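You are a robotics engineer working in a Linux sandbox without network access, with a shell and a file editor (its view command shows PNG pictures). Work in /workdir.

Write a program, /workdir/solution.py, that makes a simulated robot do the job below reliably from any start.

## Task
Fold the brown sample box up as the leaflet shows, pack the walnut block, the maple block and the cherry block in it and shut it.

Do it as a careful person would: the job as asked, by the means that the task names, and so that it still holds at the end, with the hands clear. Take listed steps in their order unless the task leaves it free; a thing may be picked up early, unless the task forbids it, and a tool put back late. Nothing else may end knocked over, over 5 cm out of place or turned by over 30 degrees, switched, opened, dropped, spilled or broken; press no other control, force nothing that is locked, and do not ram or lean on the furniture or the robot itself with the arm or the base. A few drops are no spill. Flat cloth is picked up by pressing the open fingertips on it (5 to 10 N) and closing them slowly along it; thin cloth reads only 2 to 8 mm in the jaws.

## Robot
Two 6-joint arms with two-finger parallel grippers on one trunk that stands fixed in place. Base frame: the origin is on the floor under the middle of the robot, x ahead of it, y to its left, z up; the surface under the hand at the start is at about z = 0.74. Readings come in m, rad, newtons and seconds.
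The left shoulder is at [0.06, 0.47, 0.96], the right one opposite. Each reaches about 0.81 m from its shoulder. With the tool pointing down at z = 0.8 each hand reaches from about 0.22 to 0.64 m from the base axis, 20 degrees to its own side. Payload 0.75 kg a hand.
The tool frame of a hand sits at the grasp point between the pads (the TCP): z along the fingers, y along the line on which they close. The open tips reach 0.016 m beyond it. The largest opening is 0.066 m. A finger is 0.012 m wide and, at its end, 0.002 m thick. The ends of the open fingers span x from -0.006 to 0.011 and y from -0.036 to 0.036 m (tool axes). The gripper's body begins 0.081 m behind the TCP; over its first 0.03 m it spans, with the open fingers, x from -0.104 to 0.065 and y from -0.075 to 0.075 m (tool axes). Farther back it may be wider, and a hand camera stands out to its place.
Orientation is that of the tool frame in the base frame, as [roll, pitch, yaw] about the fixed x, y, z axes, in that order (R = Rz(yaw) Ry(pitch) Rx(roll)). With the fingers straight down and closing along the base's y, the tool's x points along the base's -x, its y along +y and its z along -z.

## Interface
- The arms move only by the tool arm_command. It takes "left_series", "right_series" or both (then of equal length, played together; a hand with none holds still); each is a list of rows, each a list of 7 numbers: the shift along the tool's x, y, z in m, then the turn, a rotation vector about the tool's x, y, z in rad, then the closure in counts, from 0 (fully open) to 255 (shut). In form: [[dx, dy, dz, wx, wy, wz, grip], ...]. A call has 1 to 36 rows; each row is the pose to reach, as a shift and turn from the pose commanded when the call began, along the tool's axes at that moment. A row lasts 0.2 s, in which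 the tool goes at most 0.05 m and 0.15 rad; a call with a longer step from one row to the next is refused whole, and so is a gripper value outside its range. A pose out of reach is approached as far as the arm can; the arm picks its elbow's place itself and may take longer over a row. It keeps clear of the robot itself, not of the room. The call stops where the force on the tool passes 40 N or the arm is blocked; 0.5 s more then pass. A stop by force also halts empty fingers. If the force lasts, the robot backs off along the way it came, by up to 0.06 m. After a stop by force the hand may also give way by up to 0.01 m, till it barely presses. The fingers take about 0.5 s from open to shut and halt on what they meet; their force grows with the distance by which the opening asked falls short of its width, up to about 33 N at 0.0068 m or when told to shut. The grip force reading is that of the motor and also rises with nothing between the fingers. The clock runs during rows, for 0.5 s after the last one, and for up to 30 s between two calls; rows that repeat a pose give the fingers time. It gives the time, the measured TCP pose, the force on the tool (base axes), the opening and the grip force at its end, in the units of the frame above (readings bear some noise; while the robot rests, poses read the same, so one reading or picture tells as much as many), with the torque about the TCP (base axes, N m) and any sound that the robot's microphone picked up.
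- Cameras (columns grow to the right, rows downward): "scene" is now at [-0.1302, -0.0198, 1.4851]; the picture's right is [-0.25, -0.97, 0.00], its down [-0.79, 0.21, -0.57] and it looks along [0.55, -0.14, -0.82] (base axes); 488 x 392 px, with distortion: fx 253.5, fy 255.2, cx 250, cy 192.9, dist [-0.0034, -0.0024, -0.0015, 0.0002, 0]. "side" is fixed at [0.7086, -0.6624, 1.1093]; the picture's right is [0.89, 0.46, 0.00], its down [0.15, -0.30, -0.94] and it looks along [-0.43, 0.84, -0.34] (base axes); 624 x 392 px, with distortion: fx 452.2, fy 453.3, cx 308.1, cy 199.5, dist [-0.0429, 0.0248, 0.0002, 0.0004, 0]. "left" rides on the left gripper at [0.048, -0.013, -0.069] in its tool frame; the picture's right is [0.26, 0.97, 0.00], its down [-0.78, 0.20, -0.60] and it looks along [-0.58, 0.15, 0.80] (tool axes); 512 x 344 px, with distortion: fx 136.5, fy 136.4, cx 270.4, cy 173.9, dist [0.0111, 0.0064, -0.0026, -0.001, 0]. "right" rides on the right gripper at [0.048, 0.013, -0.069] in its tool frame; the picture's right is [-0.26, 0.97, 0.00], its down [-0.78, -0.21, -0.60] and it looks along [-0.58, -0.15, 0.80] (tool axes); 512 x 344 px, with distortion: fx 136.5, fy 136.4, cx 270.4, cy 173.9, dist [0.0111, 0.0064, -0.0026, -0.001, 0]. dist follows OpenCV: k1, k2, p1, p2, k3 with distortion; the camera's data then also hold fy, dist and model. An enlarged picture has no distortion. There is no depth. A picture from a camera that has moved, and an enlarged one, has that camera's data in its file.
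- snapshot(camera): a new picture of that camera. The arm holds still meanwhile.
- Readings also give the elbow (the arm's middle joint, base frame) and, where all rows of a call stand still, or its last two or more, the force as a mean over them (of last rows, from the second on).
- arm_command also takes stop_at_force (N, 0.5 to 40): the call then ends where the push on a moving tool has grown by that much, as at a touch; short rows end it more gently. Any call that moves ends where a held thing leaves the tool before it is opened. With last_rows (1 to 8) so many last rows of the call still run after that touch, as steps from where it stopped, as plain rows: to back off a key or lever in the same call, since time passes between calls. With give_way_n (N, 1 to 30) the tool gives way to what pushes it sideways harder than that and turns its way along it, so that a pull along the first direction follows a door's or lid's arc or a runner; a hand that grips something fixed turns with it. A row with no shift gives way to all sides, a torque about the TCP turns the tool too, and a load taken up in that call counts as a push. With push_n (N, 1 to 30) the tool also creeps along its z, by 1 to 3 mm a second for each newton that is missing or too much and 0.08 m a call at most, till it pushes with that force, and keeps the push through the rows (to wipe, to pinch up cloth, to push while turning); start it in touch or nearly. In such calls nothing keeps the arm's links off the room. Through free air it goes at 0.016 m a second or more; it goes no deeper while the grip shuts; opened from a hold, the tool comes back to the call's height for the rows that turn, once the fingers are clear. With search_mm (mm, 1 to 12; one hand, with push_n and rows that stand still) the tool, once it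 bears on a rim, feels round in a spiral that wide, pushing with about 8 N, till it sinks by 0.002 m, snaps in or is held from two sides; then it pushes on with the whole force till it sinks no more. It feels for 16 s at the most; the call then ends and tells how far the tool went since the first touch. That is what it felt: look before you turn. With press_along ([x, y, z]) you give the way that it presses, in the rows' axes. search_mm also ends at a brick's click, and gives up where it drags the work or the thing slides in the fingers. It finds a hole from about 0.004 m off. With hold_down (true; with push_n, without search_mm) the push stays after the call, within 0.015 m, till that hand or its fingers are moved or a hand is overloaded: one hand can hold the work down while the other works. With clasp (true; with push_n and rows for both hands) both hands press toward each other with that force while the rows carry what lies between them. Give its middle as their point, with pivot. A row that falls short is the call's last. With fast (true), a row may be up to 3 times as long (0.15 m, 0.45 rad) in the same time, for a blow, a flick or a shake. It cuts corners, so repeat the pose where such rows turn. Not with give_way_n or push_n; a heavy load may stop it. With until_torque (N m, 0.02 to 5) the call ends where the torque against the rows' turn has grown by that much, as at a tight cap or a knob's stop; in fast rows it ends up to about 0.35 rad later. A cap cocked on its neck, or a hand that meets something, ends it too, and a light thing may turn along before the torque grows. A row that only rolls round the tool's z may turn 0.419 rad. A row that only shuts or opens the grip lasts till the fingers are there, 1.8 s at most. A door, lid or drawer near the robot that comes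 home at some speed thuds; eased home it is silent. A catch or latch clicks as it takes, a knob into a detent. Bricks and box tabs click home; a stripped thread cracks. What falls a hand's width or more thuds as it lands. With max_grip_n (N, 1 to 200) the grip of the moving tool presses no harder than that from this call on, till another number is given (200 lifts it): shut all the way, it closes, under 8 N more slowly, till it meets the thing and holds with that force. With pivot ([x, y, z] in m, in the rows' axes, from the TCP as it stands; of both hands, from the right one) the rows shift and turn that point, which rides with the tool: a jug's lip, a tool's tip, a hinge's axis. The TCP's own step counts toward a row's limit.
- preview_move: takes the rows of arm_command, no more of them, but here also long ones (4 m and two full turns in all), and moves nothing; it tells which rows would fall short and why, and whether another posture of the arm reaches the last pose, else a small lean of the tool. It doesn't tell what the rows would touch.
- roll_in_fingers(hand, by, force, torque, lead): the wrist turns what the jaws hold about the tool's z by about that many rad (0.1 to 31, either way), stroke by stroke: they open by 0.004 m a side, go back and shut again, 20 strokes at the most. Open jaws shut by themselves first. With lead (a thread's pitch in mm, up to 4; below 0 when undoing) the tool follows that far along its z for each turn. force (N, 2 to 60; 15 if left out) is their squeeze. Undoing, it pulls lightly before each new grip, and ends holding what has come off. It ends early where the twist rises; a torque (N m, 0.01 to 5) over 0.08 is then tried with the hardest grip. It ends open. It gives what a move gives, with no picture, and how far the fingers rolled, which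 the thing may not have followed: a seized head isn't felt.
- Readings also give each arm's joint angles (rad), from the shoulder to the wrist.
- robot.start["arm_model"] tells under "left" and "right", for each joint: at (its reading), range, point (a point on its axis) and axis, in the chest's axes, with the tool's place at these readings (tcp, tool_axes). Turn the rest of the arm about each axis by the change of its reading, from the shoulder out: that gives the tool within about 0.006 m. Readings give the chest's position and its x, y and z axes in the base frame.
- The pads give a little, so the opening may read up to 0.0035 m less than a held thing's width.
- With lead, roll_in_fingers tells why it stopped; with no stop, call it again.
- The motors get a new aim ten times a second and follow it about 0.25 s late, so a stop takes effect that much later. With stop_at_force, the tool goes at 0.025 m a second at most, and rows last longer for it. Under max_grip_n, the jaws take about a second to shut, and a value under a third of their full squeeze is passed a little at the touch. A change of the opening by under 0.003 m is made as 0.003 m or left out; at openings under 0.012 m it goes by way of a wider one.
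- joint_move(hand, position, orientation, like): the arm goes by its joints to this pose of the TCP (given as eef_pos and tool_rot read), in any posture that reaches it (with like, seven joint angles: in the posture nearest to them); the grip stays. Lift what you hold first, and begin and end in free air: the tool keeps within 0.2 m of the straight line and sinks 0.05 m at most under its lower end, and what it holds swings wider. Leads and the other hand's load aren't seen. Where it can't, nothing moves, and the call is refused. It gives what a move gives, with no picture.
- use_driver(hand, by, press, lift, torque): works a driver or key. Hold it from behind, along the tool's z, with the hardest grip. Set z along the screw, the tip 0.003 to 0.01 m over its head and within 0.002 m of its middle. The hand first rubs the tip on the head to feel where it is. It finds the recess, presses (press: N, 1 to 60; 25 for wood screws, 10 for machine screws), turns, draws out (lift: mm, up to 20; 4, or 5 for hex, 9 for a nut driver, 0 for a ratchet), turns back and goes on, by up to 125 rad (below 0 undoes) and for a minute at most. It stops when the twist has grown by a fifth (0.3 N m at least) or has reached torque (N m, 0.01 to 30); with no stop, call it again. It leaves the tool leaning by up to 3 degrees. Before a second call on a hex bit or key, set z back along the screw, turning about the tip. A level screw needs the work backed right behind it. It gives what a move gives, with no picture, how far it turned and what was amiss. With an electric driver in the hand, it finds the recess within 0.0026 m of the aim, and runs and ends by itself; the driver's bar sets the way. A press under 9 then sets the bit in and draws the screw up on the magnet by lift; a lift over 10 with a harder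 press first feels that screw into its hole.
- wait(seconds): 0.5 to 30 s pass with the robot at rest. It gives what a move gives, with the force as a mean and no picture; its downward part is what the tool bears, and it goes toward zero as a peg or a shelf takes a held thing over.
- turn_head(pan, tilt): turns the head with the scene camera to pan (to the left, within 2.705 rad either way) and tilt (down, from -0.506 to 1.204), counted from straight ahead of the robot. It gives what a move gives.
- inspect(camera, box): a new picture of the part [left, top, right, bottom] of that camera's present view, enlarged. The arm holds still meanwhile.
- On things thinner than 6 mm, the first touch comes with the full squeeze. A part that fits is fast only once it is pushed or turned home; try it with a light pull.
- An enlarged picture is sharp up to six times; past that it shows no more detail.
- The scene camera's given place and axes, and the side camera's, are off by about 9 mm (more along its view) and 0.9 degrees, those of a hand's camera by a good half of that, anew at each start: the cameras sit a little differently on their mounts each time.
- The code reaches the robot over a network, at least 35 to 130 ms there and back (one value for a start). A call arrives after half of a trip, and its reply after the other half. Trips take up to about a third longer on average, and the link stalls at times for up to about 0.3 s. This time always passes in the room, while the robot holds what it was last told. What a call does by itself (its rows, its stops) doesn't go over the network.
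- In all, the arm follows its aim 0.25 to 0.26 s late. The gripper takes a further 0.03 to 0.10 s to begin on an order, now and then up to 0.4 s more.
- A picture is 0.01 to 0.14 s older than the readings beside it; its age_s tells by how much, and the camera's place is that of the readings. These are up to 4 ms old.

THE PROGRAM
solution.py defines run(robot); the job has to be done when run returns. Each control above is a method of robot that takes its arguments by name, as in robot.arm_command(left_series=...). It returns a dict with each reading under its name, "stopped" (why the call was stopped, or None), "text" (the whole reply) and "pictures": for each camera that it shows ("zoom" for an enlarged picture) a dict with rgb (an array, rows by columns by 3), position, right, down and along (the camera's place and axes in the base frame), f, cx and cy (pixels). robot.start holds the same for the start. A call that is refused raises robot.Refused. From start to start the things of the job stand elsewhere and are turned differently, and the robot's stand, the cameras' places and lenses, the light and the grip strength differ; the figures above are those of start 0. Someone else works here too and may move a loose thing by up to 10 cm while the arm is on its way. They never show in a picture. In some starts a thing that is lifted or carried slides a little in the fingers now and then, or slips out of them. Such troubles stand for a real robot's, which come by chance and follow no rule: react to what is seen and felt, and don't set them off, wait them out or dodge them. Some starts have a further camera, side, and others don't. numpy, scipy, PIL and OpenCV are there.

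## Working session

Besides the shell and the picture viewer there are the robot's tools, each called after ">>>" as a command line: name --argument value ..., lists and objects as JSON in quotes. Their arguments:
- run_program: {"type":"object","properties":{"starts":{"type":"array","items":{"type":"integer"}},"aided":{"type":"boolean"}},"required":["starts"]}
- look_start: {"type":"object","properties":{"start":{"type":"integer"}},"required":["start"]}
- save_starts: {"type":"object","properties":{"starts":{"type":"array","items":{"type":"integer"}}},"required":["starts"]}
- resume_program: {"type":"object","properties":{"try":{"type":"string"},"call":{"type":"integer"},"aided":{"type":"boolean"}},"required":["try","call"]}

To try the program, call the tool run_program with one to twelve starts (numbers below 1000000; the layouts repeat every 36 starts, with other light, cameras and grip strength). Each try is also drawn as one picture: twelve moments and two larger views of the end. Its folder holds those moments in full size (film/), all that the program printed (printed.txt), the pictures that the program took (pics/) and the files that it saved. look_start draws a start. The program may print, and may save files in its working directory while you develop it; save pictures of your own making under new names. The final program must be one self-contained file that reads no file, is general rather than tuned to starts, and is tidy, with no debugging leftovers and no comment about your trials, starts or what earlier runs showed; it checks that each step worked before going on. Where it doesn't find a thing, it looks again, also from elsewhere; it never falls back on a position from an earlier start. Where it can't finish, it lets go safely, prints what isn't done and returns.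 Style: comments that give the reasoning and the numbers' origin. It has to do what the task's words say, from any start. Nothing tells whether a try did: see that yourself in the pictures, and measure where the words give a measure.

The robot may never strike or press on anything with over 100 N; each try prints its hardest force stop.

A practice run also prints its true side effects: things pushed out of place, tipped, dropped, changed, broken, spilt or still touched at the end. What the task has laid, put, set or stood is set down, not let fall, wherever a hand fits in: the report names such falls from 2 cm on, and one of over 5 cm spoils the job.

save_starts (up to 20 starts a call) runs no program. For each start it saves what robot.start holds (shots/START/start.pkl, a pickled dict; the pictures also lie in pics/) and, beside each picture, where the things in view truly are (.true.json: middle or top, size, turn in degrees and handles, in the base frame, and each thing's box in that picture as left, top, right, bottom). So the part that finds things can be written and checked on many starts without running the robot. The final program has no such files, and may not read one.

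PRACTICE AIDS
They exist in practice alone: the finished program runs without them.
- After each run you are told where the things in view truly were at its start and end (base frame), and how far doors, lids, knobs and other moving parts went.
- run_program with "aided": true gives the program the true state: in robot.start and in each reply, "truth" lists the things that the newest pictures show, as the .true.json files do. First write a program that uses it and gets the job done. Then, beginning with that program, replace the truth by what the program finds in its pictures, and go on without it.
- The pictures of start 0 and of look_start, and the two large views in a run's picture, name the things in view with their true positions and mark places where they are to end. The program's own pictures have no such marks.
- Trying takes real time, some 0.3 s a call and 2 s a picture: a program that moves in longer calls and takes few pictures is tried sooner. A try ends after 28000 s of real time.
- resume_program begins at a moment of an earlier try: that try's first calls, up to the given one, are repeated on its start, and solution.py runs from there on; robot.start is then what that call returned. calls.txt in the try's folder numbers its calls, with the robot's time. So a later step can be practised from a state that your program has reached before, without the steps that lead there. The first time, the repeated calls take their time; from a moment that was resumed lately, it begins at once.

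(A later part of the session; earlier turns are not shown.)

```bash
cd /workdir && ls && wc -l src/* dev/*
```

```text
dev
m.png
m2.png
pics
runs
shots
solution.py
src
start0
   306 src/a_core.py
    94 src/b_box.py
   154 src/c_vision.py
   469 src/d_job.py
   132 src/z_dev.py
    58 dev/an1.py
    34 dev/an2.py
    15 dev/an3.py
    15 dev/an4.py
    13 dev/an5.py
   105 dev/b0.py
    66 dev/base0.py
    29 dev/cal_exp.py
    32 dev/dry.py
    27 dev/e1.py
    13 dev/e2.py
    21 dev/e3.py
    10 dev/e4.py
    14 dev/e5.py
    28 dev/e6.py
    27 dev/e7.py
    29 dev/e8.py
    15 dev/e9.py
    73 dev/exp_base.py
    24 dev/fake.py
    60 dev/flat0.py
    39 dev/kin0.py
    28 dev/lg.py
   710 dev/lib1.py
  1155 dev/lib2.py
     3 dev/mk.sh
    11 dev/mont.py
     3 dev/o.sh
   159 dev/old_vision0.py
   108 dev/prim.py
    22 dev/rect.py
    47 dev/s2.py
     2 dev/x1.py
     2 dev/x2.py
  4152 total
```

```bash
cd /workdir && cat src/a_core.py src/b_box.py
```

```text
import functools
import itertools

import cv2
import numpy as np
from scipy.optimize import least_squares
from scipy.spatial import ConvexHull, cKDTree
from scipy.spatial.transform import Rotation

MM = 1e-3
TABLE = 0.74


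class Trouble(Exception):
    """A step has failed and cannot be put right."""


# ---------------------------------------------------------------- geometry

def unit(v):
    v = np.asarray(v, float)
    return v / (np.linalg.norm(v, axis=-1, keepdims=True) + 1e-12)


def rot(vector):
    return cv2.Rodrigues(np.asarray(vector, float))[0]


def rotvec(R):
    return Rotation.from_matrix(R).as_rotvec()


def rot_y(a):
    c, s = np.cos(a), np.sin(a)
    return np.array([[c, 0, s], [0, 1, 0], [-s, 0, c]])


def rot_z(a):
    c, s = np.cos(a), np.sin(a)
    return np.array([[c, -s, 0], [s, c, 0], [0, 0, 1]])


def pose(p=(0, 0, 0), R=np.eye(3)):
    T = np.eye(4)
    T[:3, :3], T[:3, 3] = R, p
    return T


def inverse(T):
    return pose(-T[:3, :3].T @ T[:3, 3], T[:3, :3].T)


def twist(x):
    return pose(x[:3], rot(x[3:]))


def untwist(T):
    return np.r_[T[:3, 3], rotvec(T[:3, :3])]


def apply(T, points):
    return np.asarray(points) @ T[:3, :3].T + T[:3, 3]


def moved(T, shift):
    return pose(T[:3, 3] + shift, T[:3, :3])


def blend(A, B, s):
    return pose(A[:3, 3] * (1 - s) + B[:3, 3] * s, A[:3, :3] @ rot(s * rotvec(A[:3, :3].T @ B[:3, :3])))


def apart(A, B):
    """Distance and angle between two poses."""
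    return np.linalg.norm(A[:3, 3] - B[:3, 3]), np.linalg.norm(rotvec(A[:3, :3].T @ B[:3, :3]))


def wrap(a, period=2 * np.pi):
    return (a + period / 2) % period - period / 2


def heading(degrees):
    return np.array([np.cos(np.radians(degrees)), np.sin(np.radians(degrees)), 0])


def lean(toward, by, jaws):
    """Tool axes of a hand that points down, is turned by `jaws` from its start
    orientation and then leans its body `by` toward a heading (all in degrees)."""
    return rot(np.radians(by) * heading(toward + 90)) @ rot_z(np.radians(jaws)) @ rot_y(np.pi)


# ---------------------------------------------------------------- the arms

# Link lengths and joint ranges are those of robot.start["arm_model"].
UPPER_ARM, FOREARM, WRIST_TO_TCP = np.array([0.0596, 0, 0.3]), 0.3, 0.1998
JOINT_LOW = np.array([-3.054, -1.815, 0.035, -3.054, -1.833, -3.054])
JOINT_HIGH = np.array([3.054, 1.222, 3.107, 3.054, 2.199, 3.054])
# All plans place the middle of the fingertips, which lies here in the tool frame.
TIP = pose([0.0025, 0, 0.016])
OPEN = 0.066
# N m per rad of the joints' servos, from their sag under the arm's weight.
STIFFNESS = np.array([210, 280, 350, 80, 100, 30])


class Arm:
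    """One arm: its kinematics, its calibration and a model of its soft joints."""

    def __init__(self, name):
        self.name = name
        self.sign = -1 if name == "left" else 1
        self.shoulder = np.array([0.06, -0.47 * self.sign, 0.96])
        self.offsets, self.shift, self.mount = np.zeros(6), np.zeros(3), np.eye(4)
        self.q = self.aim = self.goal = None
        self.width = self.opening = OPEN
        # A joint comes to rest short of its aim by sag + friction * (way it moved).
        # Both grow with the load: columns are 1 and the weight's torque.
        self.sag = np.array([[0, 0], [6, 2.8], [6, 0], [0, 6], [0, 10], [0, 0]]) * 1e-3
        self.friction = np.array([[2.5, 0], [12.5, 1], [9, 0], [5, 0], [5, 0], [3, 0]]) * 1e-3
        self.rests, self.unsure = [], False

    def chain(self, q):
        """TCP pose, Jacobian and (shoulder, elbow, wrist) of the ideal arm."""
        s = self.sign
        R0 = rot_z(s * q[0])
        R1 = R0 @ rot_y(q[1])
        R2 = R1 @ rot_y(q[2])
        R4 = R2 @ rot_z(s * q[3]) @ rot_y(q[4])
        R5 = R4 @ rot_z(s * q[5])
        elbow = self.shoulder + R1 @ UPPER_ARM
        wrist = elbow + R2[:, 2] * FOREARM
        tcp = wrist + R5[:, 2] * WRIST_TO_TCP
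        axes = np.array([s * R0[:, 2], R1[:, 1], R2[:, 1], s * R2[:, 2], R4[:, 1], s * R5[:, 2]])
        points = np.array([self.shoulder, self.shoulder, elbow, wrist, wrist, wrist])
        return pose(tcp, R5), np.vstack([np.cross(axes, tcp - points).T, axes.T]), points[1:4]

    def tip(self, q=None):
        """Where the fingertips truly are at these joint readings."""
        return moved(self.chain((self.q if q is None else q) + self.offsets)[0], self.shift) @ TIP

    def joints_for(self, tip, near=None):
        """The joint readings that put the fingertips there, or None if there are none."""
        T = moved(tip, -self.shift) @ inverse(TIP)
        wrist = T[:3, 3] - WRIST_TO_TCP * T[:3, 2] - self.shoulder
        out, upper = np.hypot(*wrist[:2]), np.linalg.norm(UPPER_ARM)
        cosine = (wrist @ wrist - upper ** 2 - FOREARM ** 2) / (2 * upper * FOREARM)
        if abs(cosine) > 1:
            return None
        swing, bend, crank = np.arctan2(wrist[1], wrist[0]), np.arccos(cosine), np.arctan2(*UPPER_ARM[::2])
        rise = np.arctan2(out, wrist[2]) - np.arctan2(FOREARM * np.sin(bend), upper + FOREARM * cosine)
        M = (rot_z(swing) @ rot_y(rise + bend)).T @ T[:3, :3]
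        s = self.sign
        options = [np.array([s * swing, rise - crank, bend + crank, s * np.arctan2(f * M[1, 2], f * M[0, 2]),
                             f * np.arccos(np.clip(M[2, 2], -1, 1)), s * np.arctan2(f * M[2, 1], -f * M[2, 0])])
                   - self.offsets for f in (1, -1)]
        q = options[0] if near is None else min(options, key=lambda o: np.abs(o - near).sum())
        return q if (q > JOINT_LOW + 0.03).all() and (q < JOINT_HIGH - 0.03).all() else None

    def load(self, q):
        """Rows of (1, torque of the arm's weight) for each joint; the masses are estimates."""
        T, J, (shoulder, elbow, wrist) = self.chain(q)
        masses = np.array([0.8, 0.73, 0.11, 0.6])
        centres = np.array([shoulder + 0.7 * (elbow - shoulder), elbow + 0.63 * (wrist - elbow),
                            wrist + 0.04 * T[:3, 2], wrist + 0.11 * T[:3, 2] - 0.015 * T[:3, 0]])
        torque = np.zeros(6)
        for j, (point, first) in enumerate([(shoulder, 0), (elbow, 1), (wrist, 2), (wrist, 2), (wrist, 3)], 1):
            torque[j] = J[3:, j] @ np.cross(masses[first:] @ (centres[first:] - point), [0, 0, -9.81])
        return np.column_stack([np.ones(6), torque])

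    def play(self, q):
        """Sag and half the width of the friction's dead band at this posture."""
        load = self.load(q)
        return (self.sag * load).sum(1), (self.friction * np.abs(load)).sum(1)

    def learn(self, way):
        """Take in where the joints came to rest after a free move, and refit sag and friction."""
        sag, friction = self.play(self.q)
        self.rests.append((self.q - self.aim, way, self.load(self.q)))
        errors, ways, loads = (np.array(x) for x in zip(*self.rests[-40:]))
        for j in range(6):
            rows = np.abs(ways[:, j]) > 0.99
            load, w = loads[rows, j], ways[rows, j]
            left = errors[rows, j] - load @ self.sag[j] + w * (np.abs(load) @ self.friction[j])
            A = np.column_stack([np.ones(len(w)), -w])
            change = np.linalg.solve(A.T @ A + 1.5 * np.eye(2), A.T @ left)
            self.sag[j, 0] += change[0]
            self.friction[j, 0] = max(self.friction[j, 0] + change[1], 1e-3)

    def read(self, reply):
        q = np.delete(reply[self.name + "_joint angles"], 2)
        T, J, _ = self.chain(q)
        # The position is read ten times as finely as the angles, so it refines them.
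        self.q = q + np.linalg.pinv(J[:3]) @ (reply[self.name + "_eef_pos"] - T[:3, 3])
        self.width = reply[self.name + "_gripper_width"]
        self.force = np.array(reply[self.name + "_ft_force"])

    def aims(self, postures, pushes):
        """The aims that take the joints through these postures, pushing with these forces."""
        way, last, aims = self.way, self.planned, []
        for q, push in zip(postures, pushes):
            # A joint counts as having turned round after 3 mrad; less would only chatter.
            way = np.clip(way + (q - last) / 0.0015, -1, 1)
            sag, friction = self.play(q)
            torque = self.chain(q)[1][:3].T @ push
            aims.append(np.clip(q - sag + friction * way + torque / STIFFNESS, JOINT_LOW + 0.004, JOINT_HIGH - 0.004))
            last = q
        return aims, way


class Point:
    """A waypoint: fingertip pose, jaw opening, push in N, and the step per 0.2 s row on the way to it."""

    def __init__(self, tip, opening=None, push=(0, 0, 0), step=0.02, dwell=0, by_joints=False):
        self.tip, self.opening, self.push = tip, opening, np.array(push, float)
        self.step, self.dwell, self.by_joints = step, dwell, by_joints


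class Body:
    """The robot's two arms, moved along waypoints in true coordinates."""

    def __init__(self, robot):
        self.robot = robot
        self.left, self.right = self.arms = Arm("left"), Arm("right")
        self.heard = ""
        self.read(robot.start)
        for arm in self.arms:
            self.take_up(arm)

    def read(self, reply):
        self.reply = reply
        for arm in self.arms:
            arm.read(reply)

    @staticmethod
    def rows(arm, points):
        """Posture, opening and push for each row of a path that begins where the arm is."""
        q, opening, push, rows = arm.planned, arm.opening, arm.push, []
        for point in points:
            start, q_start = arm.tip(q), q
            distance, angle = apart(start, point.tip)
            # Turning about the tips swings the wrist, 0.2 m up, so it counts as a way too.
            count = max(distance / point.step, angle / min(0.11, point.step / 0.1), 1)
            if point.by_joints:
                q_end = arm.joints_for(point.tip)
                if q_end is None:
                    raise Trouble(f"the {arm.name} hand cannot reach {point.tip[:3, 3].round(3)}")
                count = max(count, np.abs(q_end - q).max() / 0.13)
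            count = int(np.ceil(count))
            new_opening = opening if point.opening is None else point.opening
            for s in np.arange(1, count + 1) / count:
                new = q_start + s * (q_end - q_start) if point.by_joints else arm.joints_for(blend(start, point.tip, s), q)
                if new is None or np.abs(new - q).max() > 1:
                    raise Trouble(f"the {arm.name} hand cannot go straight to {point.tip[:3, 3].round(3)}")
                q = new
                rows.append((q, opening + s * (new_opening - opening), push + s * (point.push - push)))
            opening, push = new_opening, point.push
            rows += rows[-1:] * point.dwell
        return rows

    def move(self, paths, learn=False, **options):
        """Play the paths ({arm: waypoints}) together; returns why they were stopped, or None."""
        plans, ways = {}, {}
        for arm, points in paths.items():
            postures, openings, pushes = zip(*self.rows(arm, points))
            aims, ways[arm] = arm.aims(postures, pushes)
            plan, last = [], arm.aim
            for aim, opening in zip(aims, openings):
                # Crossing the dead band may make a row longer than is allowed: split it.
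                distance, angle = apart(arm.chain(last)[0], arm.chain(aim)[0])
                parts = int(max(distance / 0.047, angle / 0.14)) + 1
                plan += [(last + (aim - last) * (k + 1) / parts, opening) for k in range(parts)]
                last = aim
            plans[arm], arm.push, arm.planned, arm.way = plan, pushes[-1], postures[-1], ways[arm]
        length = max(map(len, plans.values()))
        for first in range(0, length, 36):
            series = {}
            for arm, plan in plans.items():
                part = (plan + plan[-1:] * length)[first:min(first + 36, length)]
                back = inverse(arm.chain(arm.aim)[0])
                series[arm.name + "_series"] = [
                    untwist(back @ arm.chain(aim)[0]).tolist() + [int(round(255 * (1 - opening / OPEN)))]
                    for aim, opening in part]
                arm.aim, arm.opening = part[-1]
            self.read(self.robot.arm_command(**series, **options))
            self.heard += self.reply["text"]
            short = "out of reach" in self.reply["text"]
            if self.reply["stopped"] or short:
                for arm in plans:
                    self.take_up(arm)
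                return self.reply["stopped"] or "out of reach"
        if learn:
            for arm in plans:
                arm.learn(ways[arm])
        return None

    def take_up(self, arm):
        """After a stop the robot aims at the pose it measured."""
        arm.aim, arm.planned, arm.push, arm.way = arm.q.copy(), arm.q.copy(), np.zeros(3), np.zeros(6)

    def fix_aim(self, arm, tip):
        """Go by joint_move, the one absolute command, after which the arm's aim is known exactly."""
        q = arm.joints_for(tip)
        T = arm.chain(q)[0]
        self.read(self.robot.joint_move(hand=arm.name, position=T[:3, 3].tolist(), like=np.insert(q, 2, 0).tolist(),
                                        orientation=Rotation.from_matrix(T[:3, :3]).as_euler("xyz").tolist()))
        self.take_up(arm)
        arm.aim, arm.unsure = q, False


# ---------------------------------------------------------------- the box

CARD = 3 * MM


def mirrored(half):
    return half + [(-x, y) for x, y in half[::-1]]


def cut():
    """The flat blank as measured in enlarged pictures: for each panel its parent, a point of its
    crease, the heading from there across the panel, and its corners. In mm from the middle
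    of the floor, with y toward the lid. Creases lie at half the card's thickness."""
    panels = {
        "floor": (None, (0, 0), 0, mirrored([(81.5, -81.5), (81.5, 81.5)])),
        "front wall": ("floor", (0, -81.5), -90, mirrored([(82.5, -126.5), (82.5, -81.5)])),
        "wall top": ("front wall", (0, -126.5), -90, mirrored([(78.6, -133.3), (78.6, -126.5)])),
        "inner wall": ("wall top", (0, -133.3), -90, mirrored([(76, -176.1), (78.3, -133.3)])),
        "back wall": ("floor", (0, 81.5), 90, mirrored([(82.5, 81.5), (82.5, 126.5)])),
        "lid": ("back wall", (0, 126.5), 90, mirrored([(77.8, 126.5), (77.8, 279.2)])),
        "flap": ("lid", (0, 279.2), 90, mirrored([(72.7, 279.2), (61.2, 316)]))}
    far = {
        "side": ("floor", (81.5, 0), 0, [(81.5, -78.6), (126.6, -78.6), (126.6, 78.6), (81.5, 78.6)]),
        "front ear": ("side", (104.5, -78.3), -90, [(84.2, -136.7), (114.8, -136.7), (124.7, -116.9), (124.7, -78.3), (84.2, -78.3)]),
        "back ear": ("side", (104.5, 78.3), 90, [(84.2, 78.3), (124.7, 78.3), (124.7, 110.3), (114.8, 130.6), (84.2, 130.6)]),
        "wing": ("lid", (77, 215), 0, [(77, 133.3), (84.2, 134.4), (92.3, 139.8), (102.2, 151.5), (114.4, 172.4), (114.4, 258.4), (77, 272.4)])}
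    for name, (parent, (x, y), out, corners) in far.items():
        panels["far " + name] = ("far " + parent if parent in far else parent, (x, y), out, corners)
        panels["near " + name] = ("near " + parent if parent in far else parent, (-x, y), 180 - out, [(-a, b) for a, b in corners[::-1]])
    return panels


PANELS = cut()
FLAT = {name: pose(np.r_[point, 0] * MM, rot_z(np.radians(out))) for name, (_, point, out, _) in PANELS.items()}
CORNERS = {name: apply(inverse(FLAT[name]), np.c_[panel[3], np.zeros(len(panel[3]))] * MM) for name, panel in PANELS.items()}
DEPTH = {name: corners[:, 0].max() / MM for name, corners in CORNERS.items()}


def on_table(x, y, yaw, height=CARD / 2):
    return pose([x, y, TABLE + height], rot_z(yaw))


def yaw_of(T):
    return np.arctan2(T[1, 0], T[0, 0])


class Box:
    """Where the box's floor lies and how far each crease is folded, in degrees."""

    def __init__(self, place, angles=()):
        self.place = place
        self.angles = {**dict.fromkeys(PANELS, 0.0), **dict(angles)}

    def crease(self, name):
        """Frame on a panel's crease: x runs on from the parent, z is the parent's inside."""
        parent = PANELS[name][0]
        return self.place if parent is None else self.panel(parent) @ inverse(FLAT[parent]) @ FLAT[name]

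    def panel(self, name):
        return self.crease(name) @ pose(R=rot_y(-np.radians(self.angles[name])))

    def corners(self, name):
        return apply(self.panel(name), CORNERS[name])

    def at(self, x, y, height=3):
        """The point at x, y mm in the floor's frame and so many mm over the table."""
        return apply(self.place, np.array([x, y, height]) * MM - [0, 0, CARD / 2])


def cos_sin(degrees):
    return np.cos(np.radians(degrees)), np.sin(np.radians(degrees))


def turn(crease, degrees):
    """The motion that folds by so many degrees about a crease."""
    return crease @ pose(R=rot_y(-np.radians(degrees))) @ inverse(crease)


def set_after(peak):
    """The angle at which a crease stays after it was bent to `peak` degrees (measured on this card)."""
    return 0.58 * peak - 7


def across(crease, u, z, width, tilt=0, aside=0, flip=1):
    """Fingertip pose with the jaws closing across a crease. The low corner of the outer finger's
    end lies at (u, z) mm from the crease. The hand leans outward by `tilt` degrees and toward
    the crease's y by `aside`; `flip` says whether the tool's y points outward."""
    c, s = cos_sin(tilt)
    out, down = np.array([c, 0, -s]), np.array([-s, 0, -c])
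    R = rot(-np.radians(aside) * out) @ np.column_stack([np.cross(flip * out, down), flip * out, down])
    corner = width / 2 * out + 6 * np.clip(aside / 5, -1, 1) * np.sign(R[1, 0]) * R[:, 0]
    return crease @ pose((np.array([u, 0, z]) - corner) * MM, R)
```

```bash
cd /workdir && cat src/d_job.py
```

```text
# ---------------------------------------------------------------- the job

BLOCKS = ("walnut", "maple", "cherry")
BLOCK = np.array([100, 36, 18]) * MM
# Here both arms reach all creases, and a hand at the near ones clears the robot's deck.
WORK = on_table(0.39, -0.108, 0)
UP = np.array([0, 0, 1.0])
# N m that a crease 150 mm long takes while it gives way.
CREASE_TORQUE = 0.24
# Hand poses that look at the blank from many postures: x, y, z, lean's heading, lean, jaws' turn.
CALIBRATION = [(0.32, 0.22, 0.88, 90, 10, 60), (0.38, 0.10, 0.85, 170, 30, 0), (0.36, 0.0, 0.85, 115, 30, 30),
               (0.33, 0.10, 0.86, 120, 15, -40), (0.30, 0.18, 0.86, -30, 15, -70), (0.40, 0.12, 0.85, 60, 30, -70),
               (0.34, 0.02, 0.84, 120, 25, -130), (0.33, 0.16, 0.86, 70, 45, -90)]


def outline(place, half, step=0.01):
    """Points that cover a rectangle on the table."""
    x, y = np.meshgrid(*(np.linspace(-h, h, int(2 * h / step) + 2) for h in half[:2]))
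    return apply(place, np.column_stack([x.ravel(), y.ravel(), 0 * x.ravel()]))[:, :2]


def footprint(place):
    """Points that cover the flat blank."""
    return np.vstack([outline(place @ pose([0, y * MM, 0]), np.array(half) * MM)
                      for y, half in ((-3, (127, 134)), (203, (115, 70)), (68, (78, 248)))])


def gap(a, b):
    return cKDTree(a).query(b)[0].min()


class Job:
    slow = True

    def __init__(self, robot):
        self.robot, self.body = robot, Body(robot)
        self.left, self.right = self.arms = self.body.arms
        self.box, self.blocks, self.leaflet = None, {}, None

    # ------------------------------------------------------------ moving

    def move(self, paths, **options):
        """True if the paths were played to their end."""
        stopped = self.body.move(paths, **options)
        if stopped:
            for arm in paths:
                arm.unsure = True
        return not stopped

    def rest(self, arm):
        return pose([0.32, -0.40 * arm.sign, 1.0], lean(0, 0, 0))

    def safe_height(self):
        return max(self.box.corners(name)[:, 2].max() for name in PANELS) + 0.045 if self.box else 0.9

    def rise(self, *arms):
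        """Take the hands straight up till they are over everything."""
        paths = {}
        for arm in arms:
            tip = arm.tip(arm.planned)
            # The push is let off first, or the rising fingers would drag the box along.
            paths[arm] = [Point(moved(tip, 0.002 * UP), step=0.0011),
                          Point(moved(tip, UP * max(self.safe_height() - tip[2, 3], 0.006)), step=0.015)]
        self.move(paths, max_grip_n=200)
        for arm in arms:
            if arm.unsure:
                self.body.fix_aim(arm, moved(arm.tip(), 0.02 * UP))

    def travel(self, goals, opening=None):
        """Bring hands that are in free air over their goals."""
        paths = {arm: [Point(moved(tip, UP * max(self.safe_height() - tip[2, 3], 0)), opening, step=0.04, by_joints=True)]
                 for arm, tip in goals.items()}
        if not self.move(paths, learn=True):
            raise Trouble("a hand was stopped on its way: " + str(self.body.reply["stopped"]))

    def retire(self, *arms):
        self.travel({arm: self.rest(arm) for arm in arms})

    @staticmethod
    def easiest(arm, options):
        """Of equally good paths (lists of tip poses) the one in reach that rolls the wrist least."""
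        rated = []
        for tips in options:
            postures = [arm.joints_for(moved(tip, height * UP)) for tip in tips for height in (0, 0.07)]
            if all(q is not None for q in postures):
                rated.append((np.abs(np.array(postures)[:, 5]).max(), len(rated), tips))
        return min(rated)[2] if rated else None

    def poke(self, arm, points, least=0):
        """Poses of a shut hand at these points, leaning to its own side as little as reach allows."""
        for by in range(least, 46, 5):
            tips = self.easiest(arm, [[pose(p, lean(-90 * arm.sign, by, 90 * arm.sign)) for p in points]])
            if tips:
                return tips
        return None

    def press(self, goals, force):
        """Set shut fingertips down at their goals and leave them pressing."""
        self.travel(goals, 0.0)
        return self.move({arm: [Point(moved(tip, 0.006 * UP), step=0.015), Point(tip, push=-force * UP, step=0.003)]
                          for arm, tip in goals.items()})

    def hold(self, arm, x, y, most=30, force=21):
        """Pin the box to the table. The hand leans out of the other's way, with its big camera behind it."""
        for by in range(most, -1, -5):
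            tip = pose(self.box.at(x, y, 5), self.box.place[:3, :3] @ lean(-90 * arm.sign, by, -90 * arm.sign))
            q = arm.joints_for(tip)
            if q is not None and q[4] > 0.5:
                return self.press({arm: tip}, force)
        raise Trouble(f"the box is out of the {arm.name} hand's reach")

    # ------------------------------------------------------------ blocks

    def grips(self, arm, places, most=20, height=6):
        """Tip poses for holding a block across its width at each of its places, or None."""
        for by in range(0, most + 1, 5):
            options = []
            for way, turn in itertools.product((1, -1), (0, 180)):
                grip = pose([0, 0, height * MM - BLOCK[2] / 2 + 0.006 * np.sin(np.radians(by))], lean(0, way * by, turn))
                for ends in itertools.product((0, np.pi), repeat=len(places) - 1):
                    options.append([place @ pose(R=rot_z(end)) @ grip for place, end in zip(places, (0, *ends))])
            tips = self.easiest(arm, options)
            if tips:
                return tips
        return None

    def off_leaflet(self, tip):
        """Whether an open hand at this pose is clear of the leaflet, which leans back by 30 degrees."""
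        corners = apply(tip, np.array([(0, 42, 0), (0, -42, 0), (20, 80, -97), (20, -80, -97), (-20, 80, -97),
                                       (-20, -80, -97), (-104, 20, -115), (-104, -20, -115), (66, 0, -80)]) * MM)
        foot, low, high = self.leaflet
        beside = (corners[:, 1] < low - 0.05) | (corners[:, 1] > high + 0.05)
        return (beside | (corners[:, 0] < foot - 0.015 + 0.4 * (corners[:, 2] - TABLE))).all()

    def free_spot(self, name, arm):
        """The nearest place on this arm's side where a block is out of the way of the folding."""
        taken = np.vstack([footprint(blend(self.box.place, WORK, s)) for s in (0, 0.33, 0.67, 1)]
                          + [footprint(on_table(WORK[0, 3], -0.04, 0)), outline(WORK, (0.04, 0.6))]
                          + [outline(place, BLOCK / 2) for other, place in self.blocks.items() if other != name])
        middle = np.mean(self.leaflet[1:])
        spots = [on_table(x, y * -arm.sign, 0, BLOCK[2] / 2) for y in np.arange(0.2, 0.62, 0.01) for x in (0.51, 0.53)]
        for spot in spots:
            # The table is 1.17 m wide, and the leaflet stands at its middle.
            if (abs(spot[1, 3] - middle) < 0.53 and gap(taken, outline(spot, BLOCK / 2)) > 0.033
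                    and (spot[0, 3] + 0.07 < self.leaflet[0] or abs(spot[1, 3] - middle) > 0.26)):
                return spot
        return None

    def pull(self, name):
        """Draw a block that is too far out toward the nearer arm, with a fingertip on its top."""
        top = self.blocks[name][:3, 3] + UP * (BLOCK[2] / 2 + 0.002)
        arm = min(self.arms, key=lambda a: np.linalg.norm(a.shoulder - top))
        toward = np.degrees(np.arctan2(*(arm.shoulder - top)[1::-1]))
        others = np.vstack([footprint(self.box.place)] + [outline(p, BLOCK / 2) for n, p in self.blocks.items() if n != name])
        ways = [0.05 * heading(toward + turn) for turn in (0, -25, 25, -50, 50)]
        way = max(ways, key=lambda w: min(gap(others, outline(moved(self.blocks[name], w), BLOCK / 2)), 0.02))
        # A finger near the leading edge would tip the block up, so it bears behind the middle.
        top = top - 0.013 * unit(way)
        for by in range(20, 56, 5):
            tips = self.easiest(arm, [[pose(p, lean(toward, by, toward + 180)) for p in (top, top + way)]])
            if tips:
                self.press({arm: tips[0]}, 8)
                self.move({arm: [Point(tips[1], push=-8 * UP + 3 * unit(way), step=0.006)]})
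                self.rise(arm)
                return self.retire(arm)
        raise Trouble(f"the {name} block is out of reach")

    def carry(self, name, arm, tips, height, grip=25):
        """Take a block at the first pose and set it down at the second; False if it was lost."""
        start, end = tips
        self.travel({arm: moved(start, 0.07 * UP)}, OPEN)
        if not self.still_there(name, arm):
            return False
        held = self.move({arm: [Point(moved(start, 0.02 * UP), step=0.015), Point(start, step=0.006)]})
        held = held and self.move({arm: [Point(start, 0.0, dwell=4)]}, max_grip_n=grip) and 0.03 < arm.width < 0.04
        held = held and self.move({arm: [Point(moved(start, height * UP), step=0.012),
                                         Point(moved(end, height * UP), step=0.025, by_joints=True)]}) and arm.width > 0.03
        if held:
            self.move({arm: [Point(moved(end, 0.006 * UP), step=0.012), Point(moved(end, -0.001 * UP), step=0.003, dwell=1)]})
        self.move({arm: [Point(arm.tip(arm.planned), 0.042, dwell=2)]})
        self.rise(arm)
        return held

    def clear_table(self):
        """The blank has to be pulled out to where the blocks lie, so they are put aside first."""
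        parked = set()
        for _ in range(12):
            self.find_blocks()
            todo = [name for name in BLOCKS if name not in parked]
            if not todo:
                return
            plans = []
            for name, arm in itertools.product(todo, self.arms):
                spot = self.free_spot(name, arm)
                tips = spot is not None and self.grips(arm, [self.blocks[name], spot], 25)
                if tips and self.off_leaflet(tips[0]):
                    plans.append((np.linalg.norm(self.blocks[name][:3, 3] - arm.shoulder), name, arm, tips))
            if plans:
                _, name, arm, tips = min(plans, key=lambda plan: plan[0])
                if self.carry(name, arm, tips, 0.03):
                    parked.add(name)
                self.retire(arm)
            else:
                self.pull(min(todo, key=lambda name: self.blocks[name][0, 3]))
        raise Trouble("the blocks could not be put aside")

    # ------------------------------------------------------------ placing the box

    def place_box(self, left_at, right_at, within=0.012):
        """Slide the box to the work place under two fingertips; each takes the first of its spots in reach."""
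        for _ in range(4):
            there = Box(WORK)
            if max(np.linalg.norm(self.box.at(0, y) - there.at(0, y)) for y in (-130, 270)) < within:
                return
            paths = {}
            for arm, spots in ((self.left, left_at), (self.right, right_at)):
                for spot in spots:
                    ends = [box.at(*spot, 5) for box in (self.box, there)]
                    if arm not in paths and ends[0][0] > 0.26 and self.poke(arm, ends, 15):
                        paths[arm] = self.poke(arm, ends, 15)
            if len(paths) < 2:
                break
            self.press({arm: tips[0] for arm, tips in paths.items()}, 10)
            ways = {arm: tips[1][:3, 3] - tips[0][:3, 3] for arm, tips in paths.items()}
            longest = max(np.linalg.norm(way) for way in ways.values())
            # Card slides on the table with a friction of 0.4.
            self.move({arm: [Point(blend(*paths[arm], s), push=-10 * UP + 4 * unit(ways[arm]), step=1)
                             for s in np.linspace(0, 1, int(longest / 0.006) + 3)] for arm in paths})
            self.rise(*self.arms)
            self.retire(*self.arms)
            self.look()
        raise Trouble("the box could not be brought to the work place")

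    def place_blank(self):
        self.look()
        self.place_box([(x, y) for x in (0, 30, 60, 100) for y in (220, 180)], [(x, y) for x in (0, 30, 60, 100) for y in (-50, -10)])

    # ------------------------------------------------------------ ways to fold

    def other(self, arm):
        return self.right if arm is self.left else self.left

    def plan(self, arm, path):
        """`path(aside)` for the least lean toward the shoulder at which the arm is not stretched out."""
        for stretch in (0.75, 0.45):
            for aside in (0, 10, 15, 20, 25, 30):
                points = path(aside)
                tips = [point.tip for point in points] + [moved(point.tip, 0.06 * UP) for point in (points[0], points[-1])]
                postures = [arm.joints_for(tip) for tip in tips]
                if all(q is not None and q[2] > stretch and q[4] > 0.25 for q in postures):
                    return points
        raise Trouble(f"the box is out of the {arm.name} hand's reach")

    def stance(self, arm, name, along, back=0, face=1):
        """The frame at a spot on a crease (or `back` mm behind it), and a function that places the hand in it."""
        crease = self.box.crease(name)
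        lengthwise = int(abs(crease[0, 0]) > 0.7)
        crease = moved(crease, (self.box.place[:3, lengthwise] * along - crease[:3, 0] * back) * MM)
        toward = np.sign((arm.shoulder - crease[:3, 3]) @ crease[:3, 1])
        # The hand's small camera faces the other hand or, with the jaws along the box, the robot.
        facing = np.array([0, face * arm.sign, 0]) if lengthwise else np.array([-1, 0, 0])
        flip = np.sign(across(crease, 0, 0, 0)[:3, 0] @ facing)
        return crease, lambda u, z, width, tilt, aside: across(crease, u, z, width, tilt, aside * toward, flip)

    def push_over(self, arm, name, along, depth, start, peak, stay=0, back=0, grip=7):
        """Take a panel from `start` to `peak` degrees with the outer finger, and let it spring back."""
        crease, hand = self.stance(arm, name, along, back)
        out, force, lever = crease[:3, 0], 1.6 * grip, depth - 14
        low = min(depth * cos_sin(start)[1], 14)

        def point(angle, aside):
            c, s = cos_sin(angle)
            late = 1 if start > 35 else np.clip((angle - 45) / 25, 0, 1)
            under = low + (14 - low) * late
            u, z = (depth * c - 0.14 * under, depth * s - under) if angle < 82 else (lever * c, lever * s)
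            bend = CREASE_TORQUE * min((angle - start) / 14, 1) / ((depth if angle < 82 else lever) * MM)
            push = late * bend * (c * UP - s * out) + (1 - late) * ((bend - force * s) / max(c, 0.3) * UP - force * out)
            return Point(hand(u + 1.5 * s, z - 1.5 * c, 56 - 12 * late, 8, aside), push=push, step=0.008)

        angles = np.linspace(start, peak, int(np.radians(peak - start) * depth / 5) + 2)
        first, *arc = self.plan(arm, lambda aside: [point(angle, aside) for angle in angles])
        gap = moved(first.tip, out * (0.006 if start > 35 else 0))
        touch = -4 * UP * (low < 14)
        self.travel({arm: gap}, OPEN)
        going = self.move({arm: [Point(moved(gap, 0.006 * UP), step=0.012), Point(gap, push=touch, step=0.003)]})
        going = going and self.move({arm: [Point(gap, 0.056, 0.3 * first.push + touch, dwell=1),
                                           Point(first.tip, 0.044, first.push + touch, dwell=3)]}, max_grip_n=grip)
        going = going and self.move({arm: arc})
        self.note("peak", arm)
        if going:
            if stay:
                self.robot.wait(seconds=stay)
            self.move({arm: [Point(p.tip, step=0.01) for p, angle in zip(arc, angles[1:]) if angle > set_after(peak)][::-2]})
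        self.move({arm: [Point(moved(arm.tip(arm.planned), 0.005 * out), OPEN, dwell=1)]}, max_grip_n=200)
        self.rise(arm)

    def carry_wall(self, arm, wall, along, motions):
        """Take a standing wall by its faces and move it as `motions` (functions of the hand's pose) say."""
        angle, reach = self.box.angles[wall], DEPTH[wall] - 22
        c, s = cos_sin(angle)
        hand = self.stance(arm, wall, along, face=-1)[1]

        def path(aside):
            tip = hand(reach * c, reach * s - 2, 0, 90 - angle, aside)
            return [Point(tip, step=0.012)] + [Point(motion(tip), step=0.012) for motion in motions]

        first, *rest = self.plan(arm, path)
        self.travel({arm: first.tip}, 0.034)
        going = self.move({arm: [first]}) and self.move({arm: [Point(first.tip, 0.0, dwell=4)]}, max_grip_n=25)
        if going and self.slow and len(rest) > 6:
            self.move({arm: rest[:7]})
            self.note("rolled", arm)
            rest = rest[7:]
        going = going and self.move({arm: rest})
        tip = arm.tip(arm.planned)
        self.move({arm: [Point(tip, 0.034, dwell=1), Point(tip @ pose([0, 0, -0.035]), step=0.012)]}, max_grip_n=200)

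    def tip_over(self, name, spot, arm, wall, along, by=42, follow=1.0):
        """First bend of a panel that one hand pins, while the other raises the box by a wall."""
        self.hold(self.other(arm), *spot, 25)
        crease = self.box.crease(name)

        def tipped(angle, tip):
            return pose((turn(crease, -angle) @ tip)[:3, 3], (turn(crease, -follow * angle) @ tip)[:3, :3])

        angles = np.r_[np.linspace(0, by, 8)[1:], np.linspace(by, set_after(by), 5)[1:]]
        self.carry_wall(arm, wall, along, [functools.partial(tipped, angle) for angle in angles])
        self.rise(*self.arms)

    def shift_box(self, y, within=0.012):
        """Slide the box by a wall till it lies square, with its floor's middle at this y."""
        there = on_table(WORK[0, 3], y, 0)
        for _ in range(3):
            if max(np.linalg.norm(self.box.at(0, s) - Box(there).at(0, s)) for s in (-130, 270)) < within:
                return
            arm = self.right if self.box.place[1, 3] + y < 0 else self.left
            slide = there @ inverse(self.box.place)
            wall = "near side" if self.box.angles["near side"] > 60 else "far side"
            self.carry_wall(arm, wall, 0, [lambda tip: slide @ tip])
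            self.rise(arm)
            self.retire(arm)
            self.look()

    def sweep(self, name, arm, spot, along, peak, stay=0, depth=None, grip=7):
        """Fold a panel that stands off the table, while the other hand pins its parent."""
        self.hold(self.other(arm), *spot)
        self.look()
        self.push_over(arm, name, along, depth or DEPTH[name], self.box.angles[name], peak, stay, grip=grip)
        self.rise(self.other(arm))

    def until(self, name, angle, action, tries=3):
        """Repeat an action till the panel stays at this angle or over."""
        for _ in range(tries):
            if self.box.angles[name] >= angle:
                return
            action()
            self.retire(*self.arms)
            self.look()
        if self.box.angles[name] < angle:
            raise Trouble(f"the {name} does not stay up")

    # ------------------------------------------------------------ the leaflet's steps

    def lever_up(self):
        """First bend of the far side: it is pinned, and the rest of the blank is raised by the opposite edge."""
        self.hold(self.right, 97, 30, 15)
        self.push_over(self.left, "near side", 30, 163 + DEPTH["near side"], 0, 45, back=163)
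        self.rise(self.right)

    def far_side(self):
        self.until("far side", 7, self.lever_up)
        self.until("far side", 79, lambda: self.sweep("far side", self.right, (-15, 35), -45, 166, 30))

    def near_side(self):
        self.shift_box(WORK[1, 3])
        self.until("near side", 7, lambda: self.tip_over("near side", (-97, 55), self.right, "far side", -25))
        self.until("near side", 79, lambda: self.sweep("near side", self.right, (22, 35), -45, 160, 30))

    def swing_ear(self, name, arm, peak=165):
        """Push an ear round its upright crease with shut fingers that reach 15 mm under its top edge."""
        side = self.box.panel(PANELS[name][0])
        crease = moved(self.box.crease(name), side[:3, 0] * 0.02)
        start = self.box.angles[name]

        def point(angle, clear, aside):
            R = self.box.place[:3, :3] @ lean(-90 * arm.sign, aside, -90 * arm.sign)
            ear = crease @ pose(R=rot_y(-np.radians(angle)))
            # There the shut fingers are 22 mm wide and 15 mm thick.
            half = np.abs(ear[:3, 2] @ R[:, :2]) @ [11, 7.5] + 1.5
            tip = pose(apply(ear, np.array([32, 0, -half - clear]) * MM), R) @ pose([0, 0, 0.015])
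            return Point(tip, push=2.5 * ear[:3, 2] * (clear == 0), step=0.008)

        there, back = np.linspace(start, peak, 17), np.linspace(peak, set_after(peak), 6)[1:]
        path = self.plan(arm, lambda aside: [point(start, 9, aside)] + [point(a, 0, aside) for a in there]
                         + [point(a, 4, aside) for a in back])
        self.travel({arm: path[0].tip}, 0.0)
        self.move({arm: path})
        self.rise(arm)

    def fold_ears(self):
        for end, arm, y in (("front", self.right, 50), ("back", self.left, -50)):
            for _ in range(3):
                ears = [name for name in (f"near {end} ear", f"far {end} ear") if self.box.angles[name] < 76]
                if not ears:
                    break
                self.hold(self.other(arm), 0, y)
                for name in ears:
                    self.swing_ear(name, arm)
                self.rise(self.other(arm))
                self.retire(*self.arms)
                self.look()

    def roll_over(self):
        """Push the inner wall over the ears with the inner finger, while the outer one backs the front wall."""
        arm = self.right
        self.hold(self.left, -25, 50)
        self.look()
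        crease, hand = self.stance(arm, "front wall", 0)
        out = crease[:3, 0]

        def point(u, z, width, tilt, push, opening=None):
            c, s = cos_sin(tilt)
            return Point(hand(u + width * c, z - width * s, width, tilt, 0), width * MM, push, step=0.006)

        path = []
        for angle in np.linspace(self.box.angles["front wall"] - 6, 90, 12):
            c, s = cos_sin(angle)
            path.append(point(94.6 * c + 3.5, 94.6 * s - 18, 40, 20, 3 * (c * UP - s * out)))
        for angle in np.linspace(0, 90, 10)[1:]:
            c, s = cos_sin(angle)
            path.append(point(-32 * s + 3.5 * c, 45 + 32 * c + 1.5 * s, 40, 20, -8 * (c * out + s * UP) - 2 * out))
        for angle in np.linspace(0, 90, 10)[1:]:
            c, s = cos_sin(angle)
            inward, tilt = 6.8 + (26 + 4 * s) * c + 1.5 * s, 20 * max(1 - angle / 70, 0)
            path.append(point(-inward, 45 - (26 + 4 * s) * s + 1.5 * c, (inward + 2.5) / cos_sin(tilt)[0], tilt, -9 * c * UP))
        self.travel({arm: path[0].tip}, 0.04)
        going = True
        for part in (path[:1], path[1:12], path[12:17], path[17:21], path[21:24], path[24:27], path[27:]):
            going = going and self.move({arm: part})
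            self.note("roll", arm)
        tip = arm.tip(arm.planned)
        going = going and self.move({arm: [Point(tip, 0.0, dwell=3)]})
        self.note("squeeze", arm)
        self.move({arm: [Point(tip, 0.03, dwell=1)]})
        self.note("open", arm)
        self.rise(*self.arms)

    def front_up(self):
        self.shift_box(-0.04)
        self.look()
        for grip in (7, 9):
            if self.box.angles["front wall"] < 35:
                self.sweep("front wall", self.right, (0, 45), 0, 92, depth=94.6, grip=grip)
                self.retire(*self.arms)
                self.look()
        self.until("front wall", 5, lambda: self.tip_over("front wall", (0, -100), self.left, "near side", 40, 32, 0.5))
        self.until("front wall", 35, lambda: self.sweep("front wall", self.right, (0, 45), 0, 92, depth=94.6))

    def front_roll(self):
        self.until("inner wall", 75, self.roll_over, 1)

    def wings(self):
        self.shift_box(WORK[1, 3])
        self.until("near wing", 8, lambda: self.tip_over("near wing", (-90, 185), self.right, "far side", 45))
        self.until("far wing", 8, lambda: self.tip_over("far wing", (90, 185), self.right, "near side", 45))
        self.until("near wing", 82, lambda: self.sweep("near wing", self.left, (22, 165), 27, 170))
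        self.until("far wing", 82, lambda: self.sweep("far wing", self.left, (-15, 165), 27, 170))
```

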